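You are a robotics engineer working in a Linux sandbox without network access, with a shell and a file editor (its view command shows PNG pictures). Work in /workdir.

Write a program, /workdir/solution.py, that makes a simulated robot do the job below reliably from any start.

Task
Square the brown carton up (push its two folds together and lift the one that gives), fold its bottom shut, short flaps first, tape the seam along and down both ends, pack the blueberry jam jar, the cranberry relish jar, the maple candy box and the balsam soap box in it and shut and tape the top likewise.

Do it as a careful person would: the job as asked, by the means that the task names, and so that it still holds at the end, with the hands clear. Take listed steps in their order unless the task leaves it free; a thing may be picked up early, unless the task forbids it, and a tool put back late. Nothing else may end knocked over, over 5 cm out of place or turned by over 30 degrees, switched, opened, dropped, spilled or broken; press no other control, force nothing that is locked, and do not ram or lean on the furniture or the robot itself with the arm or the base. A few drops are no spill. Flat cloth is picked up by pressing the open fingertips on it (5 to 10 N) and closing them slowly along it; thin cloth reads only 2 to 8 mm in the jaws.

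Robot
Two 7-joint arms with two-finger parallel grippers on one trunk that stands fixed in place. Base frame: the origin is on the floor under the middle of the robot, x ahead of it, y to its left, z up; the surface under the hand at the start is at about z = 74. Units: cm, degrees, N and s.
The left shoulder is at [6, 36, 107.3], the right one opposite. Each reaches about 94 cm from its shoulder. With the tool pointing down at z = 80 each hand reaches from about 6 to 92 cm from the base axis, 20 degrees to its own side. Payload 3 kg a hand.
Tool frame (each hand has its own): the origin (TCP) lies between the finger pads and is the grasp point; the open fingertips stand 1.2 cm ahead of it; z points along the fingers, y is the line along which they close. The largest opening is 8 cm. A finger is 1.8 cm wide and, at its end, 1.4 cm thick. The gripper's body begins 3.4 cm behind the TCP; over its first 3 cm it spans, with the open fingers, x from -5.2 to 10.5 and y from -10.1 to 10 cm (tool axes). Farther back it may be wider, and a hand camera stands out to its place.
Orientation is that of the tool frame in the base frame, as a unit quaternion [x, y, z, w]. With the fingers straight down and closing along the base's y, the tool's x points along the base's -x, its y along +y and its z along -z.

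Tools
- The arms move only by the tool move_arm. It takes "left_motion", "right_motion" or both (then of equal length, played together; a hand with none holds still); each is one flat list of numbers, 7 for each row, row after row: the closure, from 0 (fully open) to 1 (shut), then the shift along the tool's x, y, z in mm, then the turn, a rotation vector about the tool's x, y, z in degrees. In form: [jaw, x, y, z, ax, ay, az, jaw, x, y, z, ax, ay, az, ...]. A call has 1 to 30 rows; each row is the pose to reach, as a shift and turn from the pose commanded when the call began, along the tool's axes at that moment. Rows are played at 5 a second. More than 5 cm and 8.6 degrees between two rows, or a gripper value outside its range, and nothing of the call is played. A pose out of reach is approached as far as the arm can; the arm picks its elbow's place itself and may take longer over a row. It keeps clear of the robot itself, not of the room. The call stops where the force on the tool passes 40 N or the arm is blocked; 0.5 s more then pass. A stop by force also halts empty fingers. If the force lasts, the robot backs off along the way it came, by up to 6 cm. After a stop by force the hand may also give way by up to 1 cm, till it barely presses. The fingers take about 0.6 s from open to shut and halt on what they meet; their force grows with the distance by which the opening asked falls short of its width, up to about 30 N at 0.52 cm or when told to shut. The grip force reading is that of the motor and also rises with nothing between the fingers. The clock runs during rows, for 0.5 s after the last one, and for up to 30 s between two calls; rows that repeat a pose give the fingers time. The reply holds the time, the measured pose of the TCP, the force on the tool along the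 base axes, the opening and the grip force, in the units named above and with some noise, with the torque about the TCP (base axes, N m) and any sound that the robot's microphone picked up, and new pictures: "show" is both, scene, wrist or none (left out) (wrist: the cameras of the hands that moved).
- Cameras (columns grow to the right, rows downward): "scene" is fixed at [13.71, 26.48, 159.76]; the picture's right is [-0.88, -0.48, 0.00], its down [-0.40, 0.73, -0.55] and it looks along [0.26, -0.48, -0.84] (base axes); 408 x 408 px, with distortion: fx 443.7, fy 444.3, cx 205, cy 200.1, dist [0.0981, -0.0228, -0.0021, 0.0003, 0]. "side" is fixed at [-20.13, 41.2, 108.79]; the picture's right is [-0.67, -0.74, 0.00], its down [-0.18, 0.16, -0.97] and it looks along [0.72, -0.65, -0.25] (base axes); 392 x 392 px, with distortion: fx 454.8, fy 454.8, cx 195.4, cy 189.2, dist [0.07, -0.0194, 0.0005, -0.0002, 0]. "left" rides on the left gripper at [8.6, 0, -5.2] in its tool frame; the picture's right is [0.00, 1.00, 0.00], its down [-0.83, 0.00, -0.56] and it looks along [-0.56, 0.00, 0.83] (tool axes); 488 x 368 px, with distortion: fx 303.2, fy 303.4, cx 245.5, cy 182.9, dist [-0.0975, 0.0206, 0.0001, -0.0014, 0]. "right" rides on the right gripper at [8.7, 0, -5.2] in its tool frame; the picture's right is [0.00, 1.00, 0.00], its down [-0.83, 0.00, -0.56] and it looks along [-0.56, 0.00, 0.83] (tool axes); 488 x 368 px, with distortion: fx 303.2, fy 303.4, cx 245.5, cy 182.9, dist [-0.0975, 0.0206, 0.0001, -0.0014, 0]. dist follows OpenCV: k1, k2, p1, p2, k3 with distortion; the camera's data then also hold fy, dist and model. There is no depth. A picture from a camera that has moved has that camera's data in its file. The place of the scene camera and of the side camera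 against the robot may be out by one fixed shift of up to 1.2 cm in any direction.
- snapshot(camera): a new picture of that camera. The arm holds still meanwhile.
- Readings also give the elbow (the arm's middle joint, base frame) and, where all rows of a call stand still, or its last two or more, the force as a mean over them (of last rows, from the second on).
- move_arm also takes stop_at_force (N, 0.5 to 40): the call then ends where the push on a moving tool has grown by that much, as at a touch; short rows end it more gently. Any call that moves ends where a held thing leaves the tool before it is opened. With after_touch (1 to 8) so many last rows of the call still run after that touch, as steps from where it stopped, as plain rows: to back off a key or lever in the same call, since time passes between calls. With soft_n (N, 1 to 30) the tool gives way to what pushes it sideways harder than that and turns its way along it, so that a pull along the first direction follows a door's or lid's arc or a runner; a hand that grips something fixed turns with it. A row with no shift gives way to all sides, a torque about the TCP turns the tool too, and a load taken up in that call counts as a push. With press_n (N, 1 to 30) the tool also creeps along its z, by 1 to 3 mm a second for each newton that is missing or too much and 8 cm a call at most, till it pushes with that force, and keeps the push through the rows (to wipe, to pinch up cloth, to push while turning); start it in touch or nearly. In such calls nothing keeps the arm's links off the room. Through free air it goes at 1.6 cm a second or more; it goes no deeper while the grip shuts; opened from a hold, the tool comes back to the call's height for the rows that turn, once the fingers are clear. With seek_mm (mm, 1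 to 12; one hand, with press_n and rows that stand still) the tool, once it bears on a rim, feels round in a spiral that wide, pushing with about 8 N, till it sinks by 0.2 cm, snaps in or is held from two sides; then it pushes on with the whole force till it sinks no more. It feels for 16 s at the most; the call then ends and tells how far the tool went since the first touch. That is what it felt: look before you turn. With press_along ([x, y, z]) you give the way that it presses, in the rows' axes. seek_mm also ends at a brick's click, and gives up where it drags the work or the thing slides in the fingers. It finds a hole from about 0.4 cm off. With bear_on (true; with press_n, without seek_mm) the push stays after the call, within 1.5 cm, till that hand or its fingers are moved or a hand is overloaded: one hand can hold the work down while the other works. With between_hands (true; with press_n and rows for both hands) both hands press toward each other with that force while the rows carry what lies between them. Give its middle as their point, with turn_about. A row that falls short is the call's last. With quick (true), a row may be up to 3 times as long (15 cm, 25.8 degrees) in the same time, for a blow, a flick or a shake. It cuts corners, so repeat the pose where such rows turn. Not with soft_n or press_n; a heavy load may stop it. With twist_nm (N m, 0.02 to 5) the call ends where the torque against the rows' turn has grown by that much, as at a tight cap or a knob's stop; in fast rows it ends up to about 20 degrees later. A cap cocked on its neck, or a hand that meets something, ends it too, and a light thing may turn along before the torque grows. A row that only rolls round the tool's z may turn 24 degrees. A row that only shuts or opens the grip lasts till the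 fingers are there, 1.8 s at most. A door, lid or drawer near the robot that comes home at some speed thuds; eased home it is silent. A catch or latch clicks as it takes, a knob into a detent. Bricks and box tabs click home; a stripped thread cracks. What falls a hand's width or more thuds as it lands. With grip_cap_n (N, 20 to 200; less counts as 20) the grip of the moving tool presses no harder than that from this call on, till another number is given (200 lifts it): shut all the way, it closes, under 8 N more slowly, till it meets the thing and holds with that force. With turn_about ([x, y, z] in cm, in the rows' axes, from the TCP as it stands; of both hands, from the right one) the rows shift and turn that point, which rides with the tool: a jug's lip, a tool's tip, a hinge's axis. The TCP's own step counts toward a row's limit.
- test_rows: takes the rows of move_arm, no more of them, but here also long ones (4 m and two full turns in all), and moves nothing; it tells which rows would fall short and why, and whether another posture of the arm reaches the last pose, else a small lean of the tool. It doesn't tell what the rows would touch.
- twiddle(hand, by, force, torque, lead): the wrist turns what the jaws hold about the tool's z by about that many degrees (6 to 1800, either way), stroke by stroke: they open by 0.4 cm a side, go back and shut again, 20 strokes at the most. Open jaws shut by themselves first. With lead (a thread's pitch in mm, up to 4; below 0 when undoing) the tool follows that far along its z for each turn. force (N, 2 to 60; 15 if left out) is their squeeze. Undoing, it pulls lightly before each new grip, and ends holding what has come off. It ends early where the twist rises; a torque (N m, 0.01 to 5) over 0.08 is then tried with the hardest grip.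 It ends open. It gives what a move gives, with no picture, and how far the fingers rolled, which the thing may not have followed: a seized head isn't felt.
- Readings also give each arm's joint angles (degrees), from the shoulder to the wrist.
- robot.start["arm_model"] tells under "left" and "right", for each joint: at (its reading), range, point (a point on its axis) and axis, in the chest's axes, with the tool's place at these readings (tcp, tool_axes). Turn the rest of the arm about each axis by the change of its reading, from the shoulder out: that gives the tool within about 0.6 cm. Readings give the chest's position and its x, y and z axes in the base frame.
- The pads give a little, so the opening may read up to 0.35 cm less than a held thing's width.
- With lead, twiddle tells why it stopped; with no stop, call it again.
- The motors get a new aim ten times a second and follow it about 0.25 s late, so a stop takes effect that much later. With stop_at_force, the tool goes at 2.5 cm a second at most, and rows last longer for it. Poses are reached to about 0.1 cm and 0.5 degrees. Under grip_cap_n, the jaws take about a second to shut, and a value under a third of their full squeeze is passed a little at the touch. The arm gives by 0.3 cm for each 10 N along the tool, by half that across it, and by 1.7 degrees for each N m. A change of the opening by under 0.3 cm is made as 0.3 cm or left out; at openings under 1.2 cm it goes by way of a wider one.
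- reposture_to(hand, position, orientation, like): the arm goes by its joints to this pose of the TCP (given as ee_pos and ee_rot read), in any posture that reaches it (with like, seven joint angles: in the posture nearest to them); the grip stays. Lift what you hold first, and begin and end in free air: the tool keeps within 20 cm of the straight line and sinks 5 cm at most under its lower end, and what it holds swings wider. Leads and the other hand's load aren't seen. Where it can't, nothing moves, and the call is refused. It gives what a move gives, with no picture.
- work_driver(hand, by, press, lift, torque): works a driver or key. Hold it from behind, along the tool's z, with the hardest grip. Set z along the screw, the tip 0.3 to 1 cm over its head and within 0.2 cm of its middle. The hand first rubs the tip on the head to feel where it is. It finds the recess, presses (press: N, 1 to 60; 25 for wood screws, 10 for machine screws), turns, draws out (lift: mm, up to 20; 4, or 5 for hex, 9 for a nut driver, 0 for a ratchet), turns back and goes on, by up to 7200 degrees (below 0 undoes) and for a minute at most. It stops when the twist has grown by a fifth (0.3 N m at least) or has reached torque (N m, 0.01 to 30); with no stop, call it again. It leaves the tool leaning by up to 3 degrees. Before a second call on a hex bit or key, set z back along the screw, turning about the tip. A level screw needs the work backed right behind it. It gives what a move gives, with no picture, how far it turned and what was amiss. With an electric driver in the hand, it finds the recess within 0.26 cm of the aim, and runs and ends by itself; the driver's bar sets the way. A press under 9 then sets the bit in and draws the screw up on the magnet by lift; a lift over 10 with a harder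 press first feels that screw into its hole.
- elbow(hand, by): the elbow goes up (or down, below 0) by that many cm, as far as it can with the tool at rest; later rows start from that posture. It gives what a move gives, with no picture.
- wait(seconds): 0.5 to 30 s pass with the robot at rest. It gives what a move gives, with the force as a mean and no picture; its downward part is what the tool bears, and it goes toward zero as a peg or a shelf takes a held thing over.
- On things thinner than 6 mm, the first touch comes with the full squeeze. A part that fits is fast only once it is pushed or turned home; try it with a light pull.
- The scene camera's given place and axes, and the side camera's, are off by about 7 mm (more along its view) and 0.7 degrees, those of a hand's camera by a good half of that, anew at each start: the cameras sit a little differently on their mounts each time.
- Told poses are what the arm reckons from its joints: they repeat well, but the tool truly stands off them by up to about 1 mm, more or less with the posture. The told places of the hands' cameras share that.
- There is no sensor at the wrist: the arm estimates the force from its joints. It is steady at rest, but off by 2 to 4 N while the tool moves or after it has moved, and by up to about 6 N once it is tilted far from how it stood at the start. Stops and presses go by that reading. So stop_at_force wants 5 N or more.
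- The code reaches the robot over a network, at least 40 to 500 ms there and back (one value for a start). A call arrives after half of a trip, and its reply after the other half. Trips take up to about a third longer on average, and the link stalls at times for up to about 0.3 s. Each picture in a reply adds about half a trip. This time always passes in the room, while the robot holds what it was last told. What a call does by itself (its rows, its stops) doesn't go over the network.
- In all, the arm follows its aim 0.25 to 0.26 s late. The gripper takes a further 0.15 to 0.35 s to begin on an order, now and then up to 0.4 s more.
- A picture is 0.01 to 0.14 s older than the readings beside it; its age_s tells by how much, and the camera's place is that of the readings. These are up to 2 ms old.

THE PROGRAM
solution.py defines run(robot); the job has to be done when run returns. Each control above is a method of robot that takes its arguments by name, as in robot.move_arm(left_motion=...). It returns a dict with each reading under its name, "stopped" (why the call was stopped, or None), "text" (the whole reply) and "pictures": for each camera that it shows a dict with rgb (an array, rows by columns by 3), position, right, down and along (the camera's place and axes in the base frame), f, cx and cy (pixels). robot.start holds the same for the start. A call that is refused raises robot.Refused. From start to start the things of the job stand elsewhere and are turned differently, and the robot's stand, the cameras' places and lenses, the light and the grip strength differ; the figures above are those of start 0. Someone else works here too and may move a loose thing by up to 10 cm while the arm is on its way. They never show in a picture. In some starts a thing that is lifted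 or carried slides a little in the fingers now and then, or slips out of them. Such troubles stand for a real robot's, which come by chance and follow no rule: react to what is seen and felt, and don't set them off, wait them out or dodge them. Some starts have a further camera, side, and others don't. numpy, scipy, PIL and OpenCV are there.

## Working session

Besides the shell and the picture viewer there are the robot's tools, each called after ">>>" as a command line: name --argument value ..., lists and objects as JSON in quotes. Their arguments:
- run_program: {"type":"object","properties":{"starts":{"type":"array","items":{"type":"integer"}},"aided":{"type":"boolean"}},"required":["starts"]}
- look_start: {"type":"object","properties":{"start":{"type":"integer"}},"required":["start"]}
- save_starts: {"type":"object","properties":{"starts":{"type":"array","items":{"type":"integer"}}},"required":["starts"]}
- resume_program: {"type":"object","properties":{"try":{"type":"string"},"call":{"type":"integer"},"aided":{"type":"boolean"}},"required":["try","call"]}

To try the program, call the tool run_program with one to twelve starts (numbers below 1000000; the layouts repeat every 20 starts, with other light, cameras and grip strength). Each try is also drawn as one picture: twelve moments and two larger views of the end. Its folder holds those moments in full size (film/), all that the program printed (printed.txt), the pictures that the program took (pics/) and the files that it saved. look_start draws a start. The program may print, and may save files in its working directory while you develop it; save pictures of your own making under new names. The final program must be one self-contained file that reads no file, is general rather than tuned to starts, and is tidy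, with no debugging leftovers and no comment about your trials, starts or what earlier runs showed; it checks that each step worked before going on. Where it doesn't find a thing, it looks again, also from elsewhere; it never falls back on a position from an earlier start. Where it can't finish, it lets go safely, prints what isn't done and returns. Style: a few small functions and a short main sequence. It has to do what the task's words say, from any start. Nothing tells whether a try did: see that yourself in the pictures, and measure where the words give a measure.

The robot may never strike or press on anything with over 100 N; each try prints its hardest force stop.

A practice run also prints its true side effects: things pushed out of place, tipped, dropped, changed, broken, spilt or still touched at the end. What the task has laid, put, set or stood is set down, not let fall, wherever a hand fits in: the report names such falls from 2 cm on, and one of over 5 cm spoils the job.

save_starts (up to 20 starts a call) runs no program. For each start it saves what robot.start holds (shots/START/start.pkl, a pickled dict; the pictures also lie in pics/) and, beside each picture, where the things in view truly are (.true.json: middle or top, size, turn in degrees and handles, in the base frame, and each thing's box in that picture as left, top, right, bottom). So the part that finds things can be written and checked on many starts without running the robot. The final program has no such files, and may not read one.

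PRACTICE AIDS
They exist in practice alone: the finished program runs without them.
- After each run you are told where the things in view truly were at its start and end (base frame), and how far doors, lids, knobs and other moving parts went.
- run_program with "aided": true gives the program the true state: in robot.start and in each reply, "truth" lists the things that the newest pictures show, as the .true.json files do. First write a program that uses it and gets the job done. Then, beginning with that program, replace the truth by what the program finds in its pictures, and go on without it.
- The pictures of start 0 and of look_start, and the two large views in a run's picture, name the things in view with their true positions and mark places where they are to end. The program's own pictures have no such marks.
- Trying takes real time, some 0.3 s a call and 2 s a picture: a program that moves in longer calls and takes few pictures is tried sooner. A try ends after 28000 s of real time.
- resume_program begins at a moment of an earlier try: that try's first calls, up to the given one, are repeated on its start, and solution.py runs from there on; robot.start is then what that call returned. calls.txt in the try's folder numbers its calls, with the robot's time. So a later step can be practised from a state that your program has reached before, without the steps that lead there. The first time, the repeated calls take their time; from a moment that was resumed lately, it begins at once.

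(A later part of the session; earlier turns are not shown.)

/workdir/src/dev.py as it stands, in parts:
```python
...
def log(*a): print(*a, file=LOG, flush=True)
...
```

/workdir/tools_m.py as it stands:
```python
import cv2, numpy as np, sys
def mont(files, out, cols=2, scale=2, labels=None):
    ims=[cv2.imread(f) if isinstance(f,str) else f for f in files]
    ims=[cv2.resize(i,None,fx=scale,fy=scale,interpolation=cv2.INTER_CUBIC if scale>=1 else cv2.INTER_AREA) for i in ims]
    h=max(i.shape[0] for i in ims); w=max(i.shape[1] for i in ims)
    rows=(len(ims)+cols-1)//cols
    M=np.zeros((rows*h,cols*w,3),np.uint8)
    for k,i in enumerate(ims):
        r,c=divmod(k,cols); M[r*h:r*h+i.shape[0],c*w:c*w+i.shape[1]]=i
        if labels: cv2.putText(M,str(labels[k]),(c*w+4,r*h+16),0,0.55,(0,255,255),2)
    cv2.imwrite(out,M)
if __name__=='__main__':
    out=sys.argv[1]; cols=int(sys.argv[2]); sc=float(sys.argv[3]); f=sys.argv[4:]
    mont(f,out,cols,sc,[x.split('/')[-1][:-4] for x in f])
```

>>> run_program --starts '[108,110,112,126]' --aided true

```text
start 108: the program ran to its end; ended at 926 s after 359 calls; force stops 0; side effects: none; picture: runs/061_start108/film.png
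truly, at the start (base frame, cm): brown carton middle [41.9, -14.9, 74.2], turned -80.0 degrees; blueberry jam jar middle [57.8, 3.2, 76.8], turned -20.0 degrees; brown carton inside top [37.0, -15.8, 81.8], turned -80.0 degrees; cranberry relish jar middle [55.2, 12.6, 76.8], turned 150.0 degrees; maple candy box middle [39.0, 4.0, 75.5], turned -80.0 degrees; balsam soap box middle [45.0, 17.3, 75.5], turned 51.0 degrees; brown carton back wall middle [44.6, -29.7, 75.1], turned to 178.0 degrees (shut 90.0, open 0.0); brown carton back top flap middle [53.8, -28.0, 75.1], turned to 0.0 degrees (shut 90.0, open 0.0); brown carton right wall middle [45.2, -33.1, 74.4], turned to 2.0 degrees (shut 90.0, open 0.0); brown carton right top flap middle [54.0, -31.5, 74.4], turned to -0.0 degrees (shut 90.0, open 0.0); brown carton front top flap middle [51.2, -13.3, 74.2], turned to 0.0 degrees (shut 90.0, open 0.0); brown carton left wall middle [41.3, -11.4, 74.8], turned to 2.0 degrees (shut 90.0, open 0.0); brown carton back bottom flap middle [35.3, -31.3, 75.1], turned to 0.0 degrees (shut 90.0, open 0.0); brown carton left top flap middle [50.2, -9.9, 74.8], turned to 0.0 degrees (shut 90.0, open 0.0); brown carton right bottom flap middle [36.3, -34.7, 74.4], turned to -0.0 degrees (shut 90.0, open 0.0); brown carton front bottom flap middle [32.7, -16.5, 74.2], turned to 0.0 degrees (shut 90.0, open 0.0)
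truly, at the end (base frame, cm): brown carton middle [49.3, -27.0, 79.7], turned -111.0 degrees; blueberry jam jar middle [39.1, -22.9, 77.1], turned 91.0 degrees; brown carton inside top [42.1, -24.2, 74.8], turned -111.0 degrees; cranberry relish jar middle [45.4, -25.4, 77.1], turned 75.0 degrees; maple candy box middle [38.4, -30.0, 76.2], turned -16.0 degrees; balsam soap box middle [44.2, -17.2, 76.2], turned 150.0 degrees; red tape gun middle [48.5, -50.5, 76.9], turned 23.0 degrees; brown carton right top flap middle [39.7, -30.8, 84.8], turned to 91.8 degrees (shut 90.0, open 0.0); brown carton right wall middle [38.2, -34.3, 79.7], turned to 92.2 degrees (shut 90.0, open 0.0); brown carton front top flap middle [45.7, -25.6, 85.3], turned to 90.4 degrees (shut 90.0, open 0.0); brown carton back top flap middle [38.7, -22.2, 85.3], turned to 90.5 degrees (shut 90.0, open 0.0)
truly, parts that move: brown carton back wall turns from 90 (shut) to 0 (open) degrees: 178 at the start, 45 to 178 on the way, 87.8 at the end; brown carton back top flap turns from 90 (shut) to 0 (open) degrees: 0 at the start, -165.5 to 90.5 on the way, 90.5 at the end; brown carton right wall turns from 90 (shut) to 0 (open) degrees: 2 at the start, 2 to 135 on the way, 92.2 at the end; brown carton right top flap turns from 90 (shut) to 0 (open) degrees: -0 at the start, -161.9 to 153.8 on the way, 91.8 at the end; brown carton front top flap turns from 90 (shut) to 0 (open) degrees: 0 at the start, -157.2 to 90.4 on the way, 90.4 at the end; brown carton left wall turns from 90 (shut) to 0 (open) degrees: 2 at the start, 2 to 135 on the way, 92.2 at the end; brown carton back bottom flap turns from 90 (shut) to 0 (open) degrees: 0 at the start, 0 to 90.5 on the way, 90 at the end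; brown carton left top flap turns from 90 (shut) to 0 (open) degrees: 0 at the start, -159.3 to 158.9 on the way, 96.7 at the end
DONE

start 110: the program ran to its end; ended at 904 s after 401 calls; force stops 1, the hardest at 40 N; side effects: none; picture: runs/061_start110/film.png
truly, at the start (base frame, cm): brown carton middle [43.0, -14.0, 74.2], turned -90.0 degrees; blueberry jam jar middle [50.8, 2.1, 76.8], turned 144.0 degrees; brown carton inside top [38.0, -14.0, 81.8], turned -90.0 degrees; cranberry relish jar middle [54.1, 17.2, 76.8], turned -132.0 degrees; maple candy box middle [37.2, 3.5, 75.5], turned 136.0 degrees; balsam soap box middle [32.2, 15.3, 75.5], turned 59.0 degrees; brown carton back top flap middle [52.4, -29.0, 75.1], turned to 0.0 degrees (shut 90.0, open 0.0); carton leaflet middle [77.0, -21.5, 87.3], turned -90.0 degrees; brown carton back wall middle [43.0, -29.0, 75.1], turned to 178.0 degrees (shut 90.0, open 0.0); brown carton right wall middle [43.0, -32.5, 74.4], turned to 2.0 degrees (shut 90.0, open 0.0); brown carton front top flap middle [52.4, -14.0, 74.2], turned to 0.0 degrees (shut 90.0, open 0.0); brown carton left top flap middle [52.0, -10.5, 74.8], turned to 0.0 degrees (shut 90.0, open 0.0); brown carton left wall middle [43.0, -10.5, 74.8], turned to 2.0 degrees (shut 90.0, open 0.0); brown carton back bottom flap middle [33.6, -29.0, 75.1], turned to 0.0 degrees (shut 90.0, open 0.0); brown carton right bottom flap middle [34.0, -32.5, 74.4], turned to -0.0 degrees (shut 90.0, open 0.0); red tape gun middle [44.5, -54.5, 76.9], turned 10.0 degrees
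truly, at the end (base frame, cm): brown carton middle [49.7, -27.3, 79.7], turned -112.0 degrees; blueberry jam jar middle [39.7, -23.0, 77.1], turned -107.0 degrees; brown carton inside top [42.6, -24.5, 74.8], turned -112.0 degrees; cranberry relish jar middle [45.9, -25.9, 77.1], turned 147.0 degrees; maple candy box middle [39.4, -30.4, 76.2], turned 164.0 degrees; balsam soap box middle [44.9, -17.7, 76.2], turned 151.0 degrees; brown carton front top flap middle [46.2, -25.9, 85.3], turned to 89.3 degrees (shut 90.0, open 0.0); brown carton right top flap middle [40.1, -31.1, 84.8], turned to 91.7 degrees (shut 90.0, open 0.0); brown carton back top flap middle [39.2, -22.5, 85.3], turned to 90.5 degrees (shut 90.0, open 0.0); brown carton left top flap middle [45.3, -17.3, 84.5], turned to 96.4 degrees (shut 90.0, open 0.0); brown carton right wall middle [38.5, -34.6, 79.7], turned to 92.2 degrees (shut 90.0, open 0.0); brown carton left wall middle [46.9, -13.8, 79.7], turned to 92.2 degrees (shut 90.0, open 0.0); brown carton back wall middle [35.7, -21.1, 79.7], turned to 87.8 degrees (shut 90.0, open 0.0); brown carton left bottom flap middle [45.3, -17.3, 74.5], turned to 89.7 degrees (shut 90.0, open 0.0); brown carton front bottom flap middle [46.2, -25.9, 74.2], turned to 90.0 degrees (shut 90.0, open 0.0); brown carton back bottom flap middle [39.2, -22.5, 74.2], turned to 90.0 degrees (shut 90.0, open 0.0)
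truly, parts that move: brown carton back top flap turns from 90 (shut) to 0 (open) degrees: 0 at the start, -158.5 to 90.5 on the way, 90.5 at the end; brown carton back wall turns from 90 (shut) to 0 (open) degrees: 178 at the start, 45 to 178 on the way, 87.8 at the end; brown carton right wall turns from 90 (shut) to 0 (open) degrees: 2 at the start, 2 to 135 on the way, 92.2 at the end; brown carton front top flap turns from 90 (shut) to 0 (open) degrees: 0 at the start, -158.4 to 90.4 on the way, 89.3 at the end; brown carton left top flap turns from 90 (shut) to 0 (open) degrees: 0 at the start, -159.6 to 158.1 on the way, 96.4 at the end; brown carton left wall turns from 90 (shut) to 0 (open) degrees: 2 at the start, 2 to 135 on the way, 92.2 at the end; brown carton back bottom flap turns from 90 (shut) to 0 (open) degrees: 0 at the start, 0 to 90.5 on the way, 90 at the end; brown carton right bottom flap turns from 90 (shut) to 0 (open) degrees: -0 at the start, -0 to 151.4 on the way, 89.8 at the end
the tape gun slipped out of the fingers; it is taken up again
STOP 8 stopped in row 3 (left hand): the force on the tool passed its limit at 40 N (the readings are from after the stop); the commanded pose is now the mea

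start 112: the program ran to its end; ended at 909 s after 338 calls; force stops 0; side effects: balsam soap box was let fall 2 cm into its place; picture: runs/061_start112/film.png
truly, at the start (base frame, cm): blueberry jam jar middle [58.9, 3.1, 76.8], turned -84.0 degrees; brown carton inside top [43.4, -18.5, 81.8], turned -91.0 degrees; cranberry relish jar middle [53.5, 14.2, 76.8], turned -173.0 degrees; maple candy box middle [38.9, -0.7, 75.5], turned -167.0 degrees; balsam soap box middle [41.1, 15.6, 75.5], turned -128.0 degrees; brown carton back top flap middle [57.6, -33.6, 75.1], turned to 0.0 degrees (shut 90.0, open 0.0); brown carton back wall middle [48.2, -33.5, 75.1], turned to 178.0 degrees (shut 90.0, open 0.0); brown carton right top flap middle [57.1, -37.1, 74.4], turned to -0.0 degrees (shut 90.0, open 0.0); brown carton right wall middle [48.2, -37.0, 74.4], turned to 2.0 degrees (shut 90.0, open 0.0); brown carton back bottom flap middle [38.8, -33.4, 75.1], turned to 0.0 degrees (shut 90.0, open 0.0); brown carton front top flap middle [57.7, -18.6, 74.2], turned to 0.0 degrees (shut 90.0, open 0.0); brown carton right bottom flap middle [39.2, -36.9, 74.4], turned to -0.0 degrees (shut 90.0, open 0.0); brown carton left top flap middle [57.4, -15.1, 74.8], turned to 0.0 degrees (shut 90.0, open 0.0); brown carton left wall middle [48.4, -15.0, 74.8], turned to 2.0 degrees (shut 90.0, open 0.0); carton leaflet middle [78.5, -17.0, 87.3], turned -76.0 degrees; brown carton front bottom flap middle [39.0, -18.4, 74.2], turned to 0.0 degrees (shut 90.0, open 0.0)
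truly, at the end (base frame, cm): brown carton middle [50.2, -26.9, 79.7], turned -112.0 degrees; blueberry jam jar middle [40.1, -22.2, 77.1], turned 25.0 degrees; brown carton inside top [43.0, -24.0, 74.8], turned -112.0 degrees; cranberry relish jar middle [46.3, -25.3, 77.1], turned 110.0 degrees; maple candy box middle [39.7, -29.7, 76.2], turned 164.0 degrees; balsam soap box middle [45.4, -17.0, 76.2], turned -29.0 degrees; red tape gun middle [51.6, -61.9, 76.9], turned 25.0 degrees; brown carton right top flap middle [40.6, -30.7, 84.8], turned to 91.9 degrees (shut 90.0, open 0.0); brown carton right wall middle [39.0, -34.1, 79.7], turned to 92.2 degrees (shut 90.0, open 0.0); brown carton front top flap middle [46.6, -25.4, 85.3], turned to 90.4 degrees (shut 90.0, open 0.0); brown carton back top flap middle [39.7, -22.0, 85.3], turned to 90.5 degrees (shut 90.0, open 0.0); brown carton right bottom flap middle [40.6, -30.7, 74.5], turned to 89.7 degrees (shut 90.0, open 0.0)
truly, parts that move: brown carton back top flap turns from 90 (shut) to 0 (open) degrees: 0 at the start, -161.6 to 90.5 on the way, 90.5 at the end; brown carton back wall turns from 90 (shut) to 0 (open) degrees: 178 at the start, 45 to 178 on the way, 87.8 at the end; brown carton right top flap turns from 90 (shut) to 0 (open) degrees: -0 at the start, -163.1 to 154.9 on the way, 91.9 at the end; brown carton right wall turns from 90 (shut) to 0 (open) degrees: 2 at the start, 2 to 135 on the way, 92.2 at the end; brown carton back bottom flap turns from 90 (shut) to 0 (open) degrees: 0 at the start, 0 to 90.5 on the way, 90 at the end; brown carton front top flap turns from 90 (shut) to 0 (open) degrees: 0 at the start, -160.4 to 90.4 on the way, 90.4 at the end; brown carton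 right bottom flap turns from 90 (shut) to 0 (open) degrees: -0 at the start, -0 to 153.9 on the way, 89.7 at the end; brown carton left top flap turns from 90 (shut) to 0 (open) degrees: 0 at the start, -158 to 160 on the way, 97.5 at the end
DONE

start 126: the program ran to its end; ended at 168 s after 73 calls; force stops 0; side effects: none; picture: runs/061_start126/film.png
truly, at the start (base frame, cm): brown carton middle [61.3, -20.5, 74.2], turned -106.0 degrees; blueberry jam jar middle [73.5, 4.1, 76.8], turned 84.0 degrees; brown carton inside top [56.5, -19.1, 81.8], turned -106.0 degrees; cranberry relish jar middle [73.7, 13.9, 76.8], turned -109.0 degrees; maple candy box middle [60.0, 3.6, 75.5], turned 170.0 degrees; balsam soap box middle [55.7, 18.0, 75.5], turned 60.0 degrees; brown carton back bottom flap middle [48.2, -32.4, 75.1], turned to 0.0 degrees (shut 90.0, open 0.0); brown carton back wall middle [57.2, -34.9, 75.1], turned to 178.0 degrees (shut 90.0, open 0.0); brown carton right bottom flap middle [47.6, -35.8, 74.4], turned to -0.0 degrees (shut 90.0, open 0.0); brown carton front bottom flap middle [52.3, -17.9, 74.2], turned to 0.0 degrees (shut 90.0, open 0.0); brown carton right wall middle [56.3, -38.3, 74.4], turned to 2.0 degrees (shut 90.0, open 0.0); brown carton left bottom flap middle [53.6, -14.7, 74.8], turned to 0.0 degrees (shut 90.0, open 0.0); brown carton left wall middle [62.3, -17.1, 74.8], turned to 2.0 degrees (shut 90.0, open 0.0); brown carton back top flap middle [66.3, -37.5, 75.1], turned to 0.0 degrees (shut 90.0, open 0.0); brown carton right top flap middle [64.9, -40.7, 74.4], turned to -0.0 degrees (shut 90.0, open 0.0); brown carton front top flap middle [70.3, -23.0, 74.2], turned to 0.0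 degrees (shut 90.0, open 0.0)
truly, at the end (base frame, cm): brown carton middle [48.8, -17.1, 87.1], turned -86.0 degrees; blueberry jam jar middle [73.5, 4.1, 76.8], turned 84.0 degrees; brown carton inside top [56.4, -16.6, 92.1], turned -86.0 degrees; cranberry relish jar middle [73.7, 13.9, 76.8], turned -109.0 degrees; maple candy box middle [67.0, 26.0, 75.5], turned 170.0 degrees; balsam soap box middle [55.7, 18.0, 75.5], turned 60.0 degrees; brown carton right bottom flap middle [57.1, -29.0, 96.1], turned to -0.0 degrees (shut 90.0, open 0.0); brown carton left bottom flap middle [55.7, -6.7, 96.1], turned to -0.1 degrees (shut 90.0, open 0.0); brown carton right wall middle [57.1, -29.0, 87.1], turned to 80.5 degrees (shut 90.0, open 0.0); brown carton left wall middle [55.7, -6.7, 87.1], turned to 80.5 degrees (shut 90.0, open 0.0); red tape gun middle [65.4, -55.4, 76.9], turned 10.0 degrees; brown carton front bottom flap middle [48.8, -17.1, 96.5], turned to 0.2 degrees (shut 90.0, open 0.0); brown carton right top flap middle [57.1, -29.0, 78.2], turned to -0.0 degrees (shut 90.0, open 0.0); brown carton back bottom flap middle [64.1, -18.6, 96.5], turned to 0.0 degrees (shut 90.0, open 0.0); brown carton left top flap middle [55.7, -6.7, 78.2], turned to 0.0 degrees (shut 90.0, open 0.0)
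truly, parts that move: brown carton back bottom flap turns from 90 (shut) to 0 (open) degrees: 0 at the start, 0 to 0 on the way, 0 at the end; brown carton back wall turns from 90 (shut) to 0 (open) degrees: 178 at the start, 45 to 178 on the way, 99.5 at the end; brown carton right bottom flap turns from 90 (shut) to 0 (open) degrees: -0 at the start, -0 to -0 on the way, -0 at the end; brown carton front bottom flap turns from 90 (shut) to 0 (open) degrees: 0 at the start, 0 to 0.2 on the way, 0.2 at the end; brown carton right wall turns from 90 (shut) to 0 (open) degrees: 2 at the start, 2 to 135 on the way, 80.5 at the end; brown carton left bottom flap turns from 90 (shut) to 0 (open) degrees: 0 at the start, -0.1 to 0.4 on the way, -0.1 at the end; brown carton left wall turns from 90 (shut) to 0 (open) degrees: 2 at the start, 2 to 135 on the way, 80.5 at the end; brown carton back top flap turns from 90 (shut) to 0 (open) degrees: 0 at the start, 0 to 0.3 on the way, 0.3 at the end
STOP 2 left hand out of reach, approached as far as the arm can: row 1 (row 1: the arm is stretched; short by 1.1 cm and 0.0 degrees)
```

```bash
cd /workdir; cat > lg.sh <<'E'
#!/bin/bash
# lg.sh run: condensed log
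grep -v "~\|contrast\|KEEP\| locate \| packed \| hold \|heard: snap$" runs/$1/log.txt | sed -e 's/babo=90 //; s/bawa=8[0-9] //; s/frbo=90 //; s/tilt 90 //; s/stopped in //; s/the force on the tool //; s/move_arm in //' | cut -c1-${2:-190}
E
chmod +x lg.sh; ./lg.sh 061_start110 | tail -32; echo; ./lg.sh 061_start126; echo; for s in 108 112; do ./lg.sh 061_start$s | grep "!\|lim\|dwell"; grep contrast runs/061_start$s/log.txt | cut -c1-100; done
```

```text
edge 21.5 work [  42.3  -25.  -111.     0. ] {'left': array([-0.26, -0.38,  0.  ]), 'right': array([0.22, 0.37, 0.  ])}
#26 took tape gun [ 44.49 -54.48   9.83] ([44.4, -54.5, 78.9], 10.0, 0) o 2.2
#41 took maple candy box [ 37.2    3.61 -44.54] ([37.1, 3.5, 77.4], 135.0, 0) o 4.87
#54 took blueberry jam jar [ 50.8    2.12 182.1 ] ([50.8, 2.1, 78.8], 144.0, 0) o 4.98
#64 sheet [ 43.   -14.08] -89.6 0.82 ([43.0, -14.0, 74.2], -90.0, 0)
#74 sheet [ 46.62 -16.4 ] -96.4 0.82 ([46.7, -16.4, 74.2], -96.0, 0)
#115 dwell lebo=158 ribo=151 [-1.8 -4.2  2.3] [1.8 2.7 2.6]
#124 short True bawa=91 lebo=97 ribo=92 ([42.2, -24.9, 92.1], -111.0)
#132 long True [-0.1 -0.6 13.7]
#142 took tape gun [ 44.31 -57.97  10.25] ([44.0, -58.2, 78.8], 10.0, 0) o 2.2
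      lim 151 left j7=116 hold_down
      lim 152 left j7=117 hold_down
#218 took blueberry jam jar [59.07  4.03  2.89] ([59.1, 3.9, 78.8], 145.0, 0) o 5.0
#238 took cranberry relish jar [  54.1    17.3  -190.06] ([54.1, 17.3, 78.8], -132.0, 0) o 4.98
#259 took maple candy box [ 45.02  25.9  -44.49] ([45.1, 25.8, 77.5], 136.0, 0) o 4.89
  !263 ['set_down', 'carry'] row 4 (left hand): changed by as much as was asked
#281 took balsam soap box [  32.2    15.39 -121.19] ([32.1, 15.4, 77.4], 58.0, 2) o 4.77
#297 raised bato=-83 frto=-83 lebo=90 leto=9 ribo=90 rito=10 ([42.5, -24.4, 74.8], -112.0)
#301 dwell lebo=90 leto=158 ribo=90 rito=154 [-1.  -3.7  1.3] [1.6 2.2 4.6]
#310 short True bato=-83 frto=-83 lebo=90 leto=96 ribo=90 rito=90 ([42.5, -24.3, 74.8], -112.0)
#319 long True [ 0.  -0.5 15. ]
#329 took tape gun [ 44.46 -54.67   9.73] ([44.6, -54.9, 76.9], 9.0, 0) o 2.24
  !336 ['roll', 'carry'] the left wrist leant on something, up to 23 N
  !337 ['seal', 'lay_tape'] the left wrist leant on something, up to 26 N
      lim 337 left j7=118 lay_tape
      lim 338 left j7=118 hold_down
      lim 339 left j7=119 hold_down
  !347 ['set_down', 'carry'] row 4 (right hand): the held thing left the tool
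#375 took tape gun [ 45.76 -54.39   9.44] ([45.8, -54.4, 78.9], 9.0, 0) o 2.2
  !398 ['lay_tape', 'fold_long'] row 3 (left hand): passed its limit at 40 N (the readings are from after the stop)
STOP row 3 (left hand): passed its limit at 40 N (the readings are from after the stop); the commanded pose is now the measured one ['run:1344', 'seal_top:1210', 'seal:1093', 'again:676', 'l
#398 END t=901 | l [ 39.8 -29.7  86.9] F[ 1. -1.  2.] o8.0 [40, 43, 24, 97, -119, 22, 114] | r [ 48.1 -22.5  88.5] F[-1. -2.  3.] o8.0 [14, 18, -5, 124, 23, 75, 18]

edge 42.5 work [  48.    -30.7  -118.98    0.  ] {'left': array([-0.39, -0.13,  0.  ]), 'right': array([-0.03, -0.3 ,  0.  ])}
#26 took maple candy box [ 59.92   3.65 -10.28] ([59.9, 3.6, 77.5], 170.0, 0) o 4.92
#36 sheet [ 61.13 -20.52] -105.7 0.85 ([61.3, -20.5, 74.2], -106.0, 0)
#46 sheet [ 56.42 -16.44] -96.0 0.76 ([56.5, -16.5, 74.2], -96.0, 0)
  !69 ['tip_up', 'rest'] left hand out of reach, : row 1 (row 1: the arm is stretched; short by 1.1 cm and 0.0 degrees)
STOP left hand out of reach, approached as far as the arm can: row 1 (row 1: the arm is stretched; short by 1.1 cm and 0.0 degrees) ['run:1344', 'stand_up:854', 'tip_up:846', 'rest:319']
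#69 END t=159 | l [ 59.9  -7.1 101.9] F[-2.  1. -0.] o2.5 [25, 63, 30, 29, -9, 116, -142] | r [ 46. -56. 110.] F[-1. -2.  1.] o7.9 [-1, -20, -24, 134, -9, 65, -19]
  !70 ['run', 'let_go'] left hand out of reach, : row 5 (row 5: the arm is stretched; short by 2.1 cm and 0.0 degrees)
  !71 ['let_go', 'rest'] left hand out of reach, : row 1 (row 1: the arm is stretched; short by 3.8 cm and 0.0 degrees)

#102 dwell lebo=160 ribo=150 [-0.4 -3.2  1.6] [1.6 2.7 4.2]
      lim 138 left j7=116 hold_down
      lim 139 left j7=117 hold_down
  !208 ['set_down', 'carry'] row 6 (left hand): changed by as much as was asked
  !230 ['set_down', 'carry'] row 6 (left hand): changed by as much as was asked
  !259 ['set_down', 'carry'] row 6 (left hand): changed by as much as was asked
#297 dwell lebo=90 leto=159 ribo=90 rito=154 [ 0.9 -2.3  1.8] [1.3 3.7 3.6]
      lim 308 left j7=116 fold_long
      lim 313 left j7=115 hold_down
      lim 314 left j7=116 hold_down
      lim 333 left j7=119 lay_tape
      lim 334 left j7=118 hold_down
      lim 335 left j7=119 hold_down
    contrast [0.43 0.42 0.43 0.43 0.43 0.42 0.41 0.41 0.42 0.42 0.42]
    contrast [0.36 0.36 0.35 0.35]
    contrast [0.31 0.3  0.29 0.28]
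    contrast [0.44 0.43 0.43 0.43 0.44 0.42 0.4  0.4  0.41 0.41 0.41]
    contrast [0.37 0.36 0.36 0.36]
    contrast [0.33 0.32 0.31 0.32]
  !30 ['set_down', 'carry'] row 6 (left hand): changed by as much as was asked
#88 dwell lebo=158 ribo=154 [-1.4 -5.3  1.9] [2.8 3.5 1.7]
      lim 124 left j7=117 hold_down
      lim 125 left j7=117 hold_down
  !194 ['set_down', 'carry'] row 6 (left hand): changed by as much as was asked
  !216 ['set_down', 'carry'] row 6 (left hand): changed by as much as was asked
  !238 ['set_down', 'carry'] row 6 (left hand): changed by as much as was asked
#276 dwell lebo=90 leto=160 ribo=90 rito=155 [ 0.1 -4.2  3.1] [1.6 2.5 3.5]
      lim 287 left j7=115 fold_long
      lim 312 left j7=119 lay_tape
      lim 313 left j7=119 hold_down
      lim 314 left j7=119 hold_down
    contrast [0.41 0.41 0.39 0.4  0.41 0.41 0.39 0.39 0.41 0.42 0.38]
    contrast [0.38 0.37 0.37 0.37]
    contrast [0.27 0.27 0.25 0.24]
    contrast [0.42 0.41 0.4  0.41 0.42 0.41 0.4  0.39 0.39 0.41 0.39]
    contrast [0.37 0.36 0.36 0.36]
    contrast [0.3  0.3  0.28 0.27]
```

View /workdir/runs/061_start110/film.png

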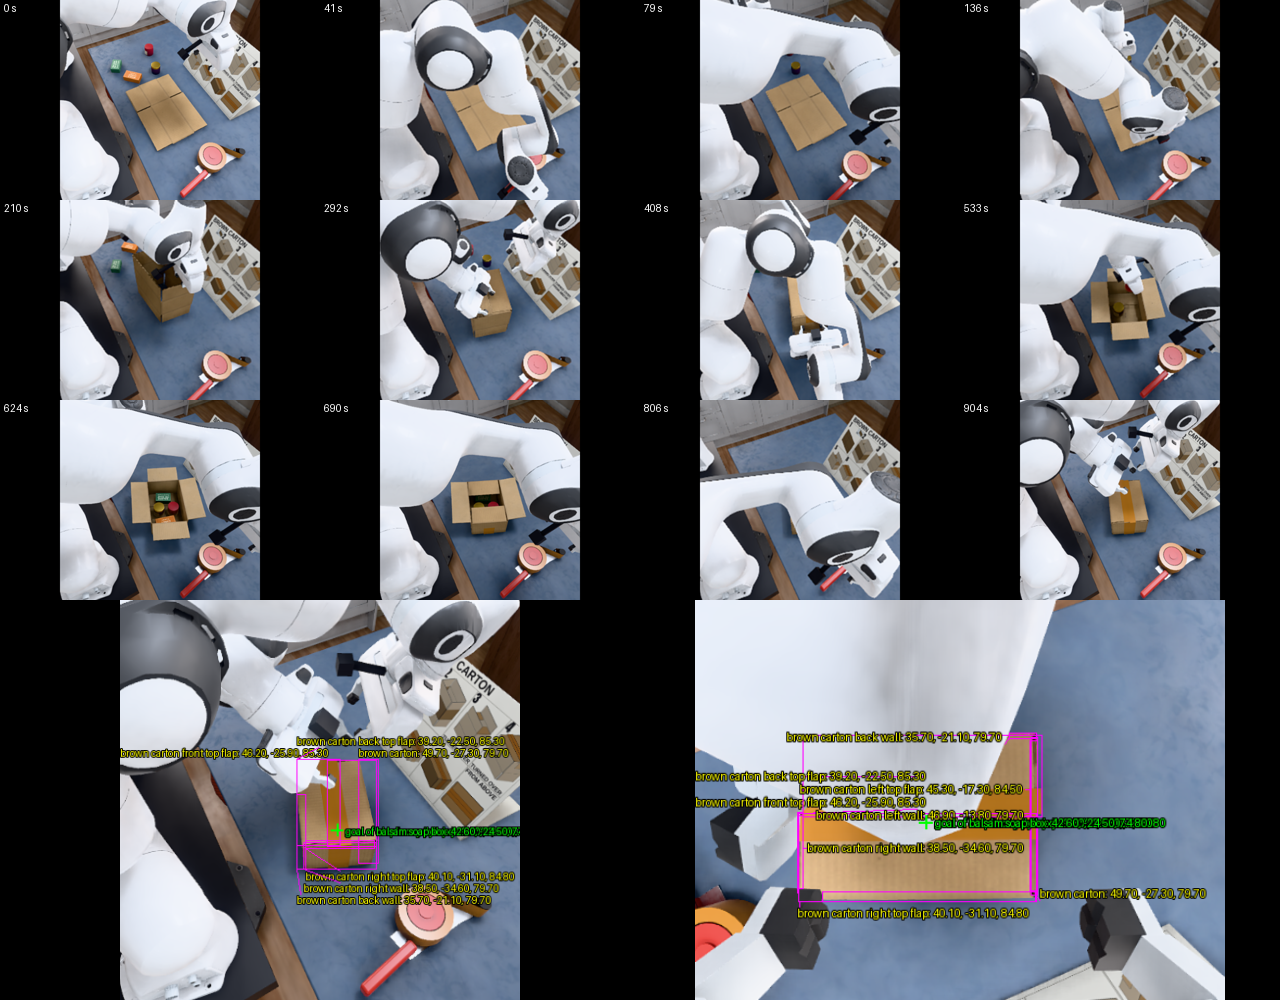

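```bash
cd /workdir; sed -n '/#319 long/,$p' runs/061_start110/log.txt | sed -e 's/babo=90 //; s/bawa=8[0-9] //; s/frbo=90 //; s/tilt 90 //' | cut -c1-200 | head -32; ls runs/061_start110/pics | grep png | tail -16 | tr '\n' ' '; python3 tools_m.py tmp/a.png 3 0.9 $(ls runs/061_start110/pics/*right.png | tail -5 | head -3)
```

```text
#319 long True [ 0.  -0.5 15. ]
#321 locate [  42.62  -24.34 -112.22    0.  ] 0.58 bato=90 frto=90 lebo=90 leto=96 ribo=90 rito=92 ([42.5, -24.5, 74.8], -112.0)
#329 took tape gun [ 44.46 -54.67   9.73] ([44.6, -54.9, 76.9], 9.0, 0) o 2.24
    ~330 t=732.0 tape gun rel [-3.81  1.72  3.02] z 87 tilt 0 o 2.18 g 34.0 F [ 0.7  1.6 -2.3] T [-0.09  0.55  0.11]
  !336 move_arm in ['roll', 'carry'] the left wrist leant on something, up to 23 N
    ~336 t=754.9 tape gun rel [-4.16  1.74  2.59] z 106 tilt 85 o 2.18 g 33.9 F [10.5 -2.4 16.1] T [-0.56 -0.12 -0.82]
  !337 move_arm in ['seal', 'lay_tape'] the left wrist leant on something, up to 26 N
      lim 337 left j7=118 lay_tape
      lim 338 left j7=118 hold_down
      lim 339 left j7=119 hold_down
#339 hold [-0.4 -0.1 19.8]
    ~342 t=773.6 tape gun rel [-4.25  1.13  2.65] z 92 tilt 88 o 2.44 g 34.1 F [-6.  -8.6  1.9] T [ 0.72 -0.09  0.79]
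    ~343 t=777.6 tape gun rel [-4.12  1.73  2.66] z 95 tilt 87 o 2.18 g 34.0 F [-2.5 -3.   0.5] T [-0.01 -0.23  0.09]
  !344 move_arm in ['roll', 'carry'] heard: snap
  !347 move_arm in ['set_down', 'carry'] stopped in row 4 (right hand): the held thing left the tool
    ~347 t=787.8 tape gun rel [-4.77  2.96  4.53] z 80 tilt 0 o 0.04 g 1.0 F [-2.6  2.  17.7] T [-0.32  0.34 -0.16]
#375 took tape gun [ 45.76 -54.39   9.44] ([45.8, -54.4, 78.9], 9.0, 0) o 2.2
    ~376 t=863.6 tape gun rel [-4.56  1.76  0.96] z 84 tilt 0 o 2.2 g 33.9 F [ 1.5  0.7 -1.8] T [-0.02  0.64  0.12]
#385 locate [  42.58  -24.26 -112.47    0.  ] 0.94 bato=90 frto=89 lebo=90 leto=96 ribo=90 rito=92 ([42.5, -24.5, 74.8], -112.0)
    contrast [0.4  0.4  0.41 0.4  0.41 0.41 0.4  0.39 0.39 0.37 0.38]
    contrast [ 0. -0.  0. -0.]
#391 locate [  42.62  -24.27 -112.43    0.  ] 0.94 bato=90 frto=89 lebo=90 leto=96 ribo=90 rito=92 ([42.5, -24.5, 74.8], -112.0)
#397 hold [-3.1  0.5 15.6]
  !398 move_arm in ['lay_tape', 'fold_long'] stopped in row 3 (left hand): the force on the tool passed its limit at 40 N (the readings are from after the stop)
STOP stopped in row 3 (left hand): the force on the tool passed its limit at 40 N (the readings are from after the stop); the commanded pose is now the measured one ['run:1344', 'seal_top:1210', 'seal
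#398 END t=901 | l [ 39.8 -29.7  86.9] F[ 1. -1.  2.] o8.0 [40, 43, 24, 97, -119, 22, 114] | r [ 48.1 -22.5  88.5] F[-1. -2.  3.] o8.0 [14, 18, -5, 124, 23, 75, 18]
335_right.png 341_scene.png 346_scene.png 352_right.png 355_scene.png 365_right.png 368_right.png 370_right.png 401_right.png 403_right.png 418_right.png 420_right.png 433_right.png 435_right.png 437_right.png 439_right.png 
```

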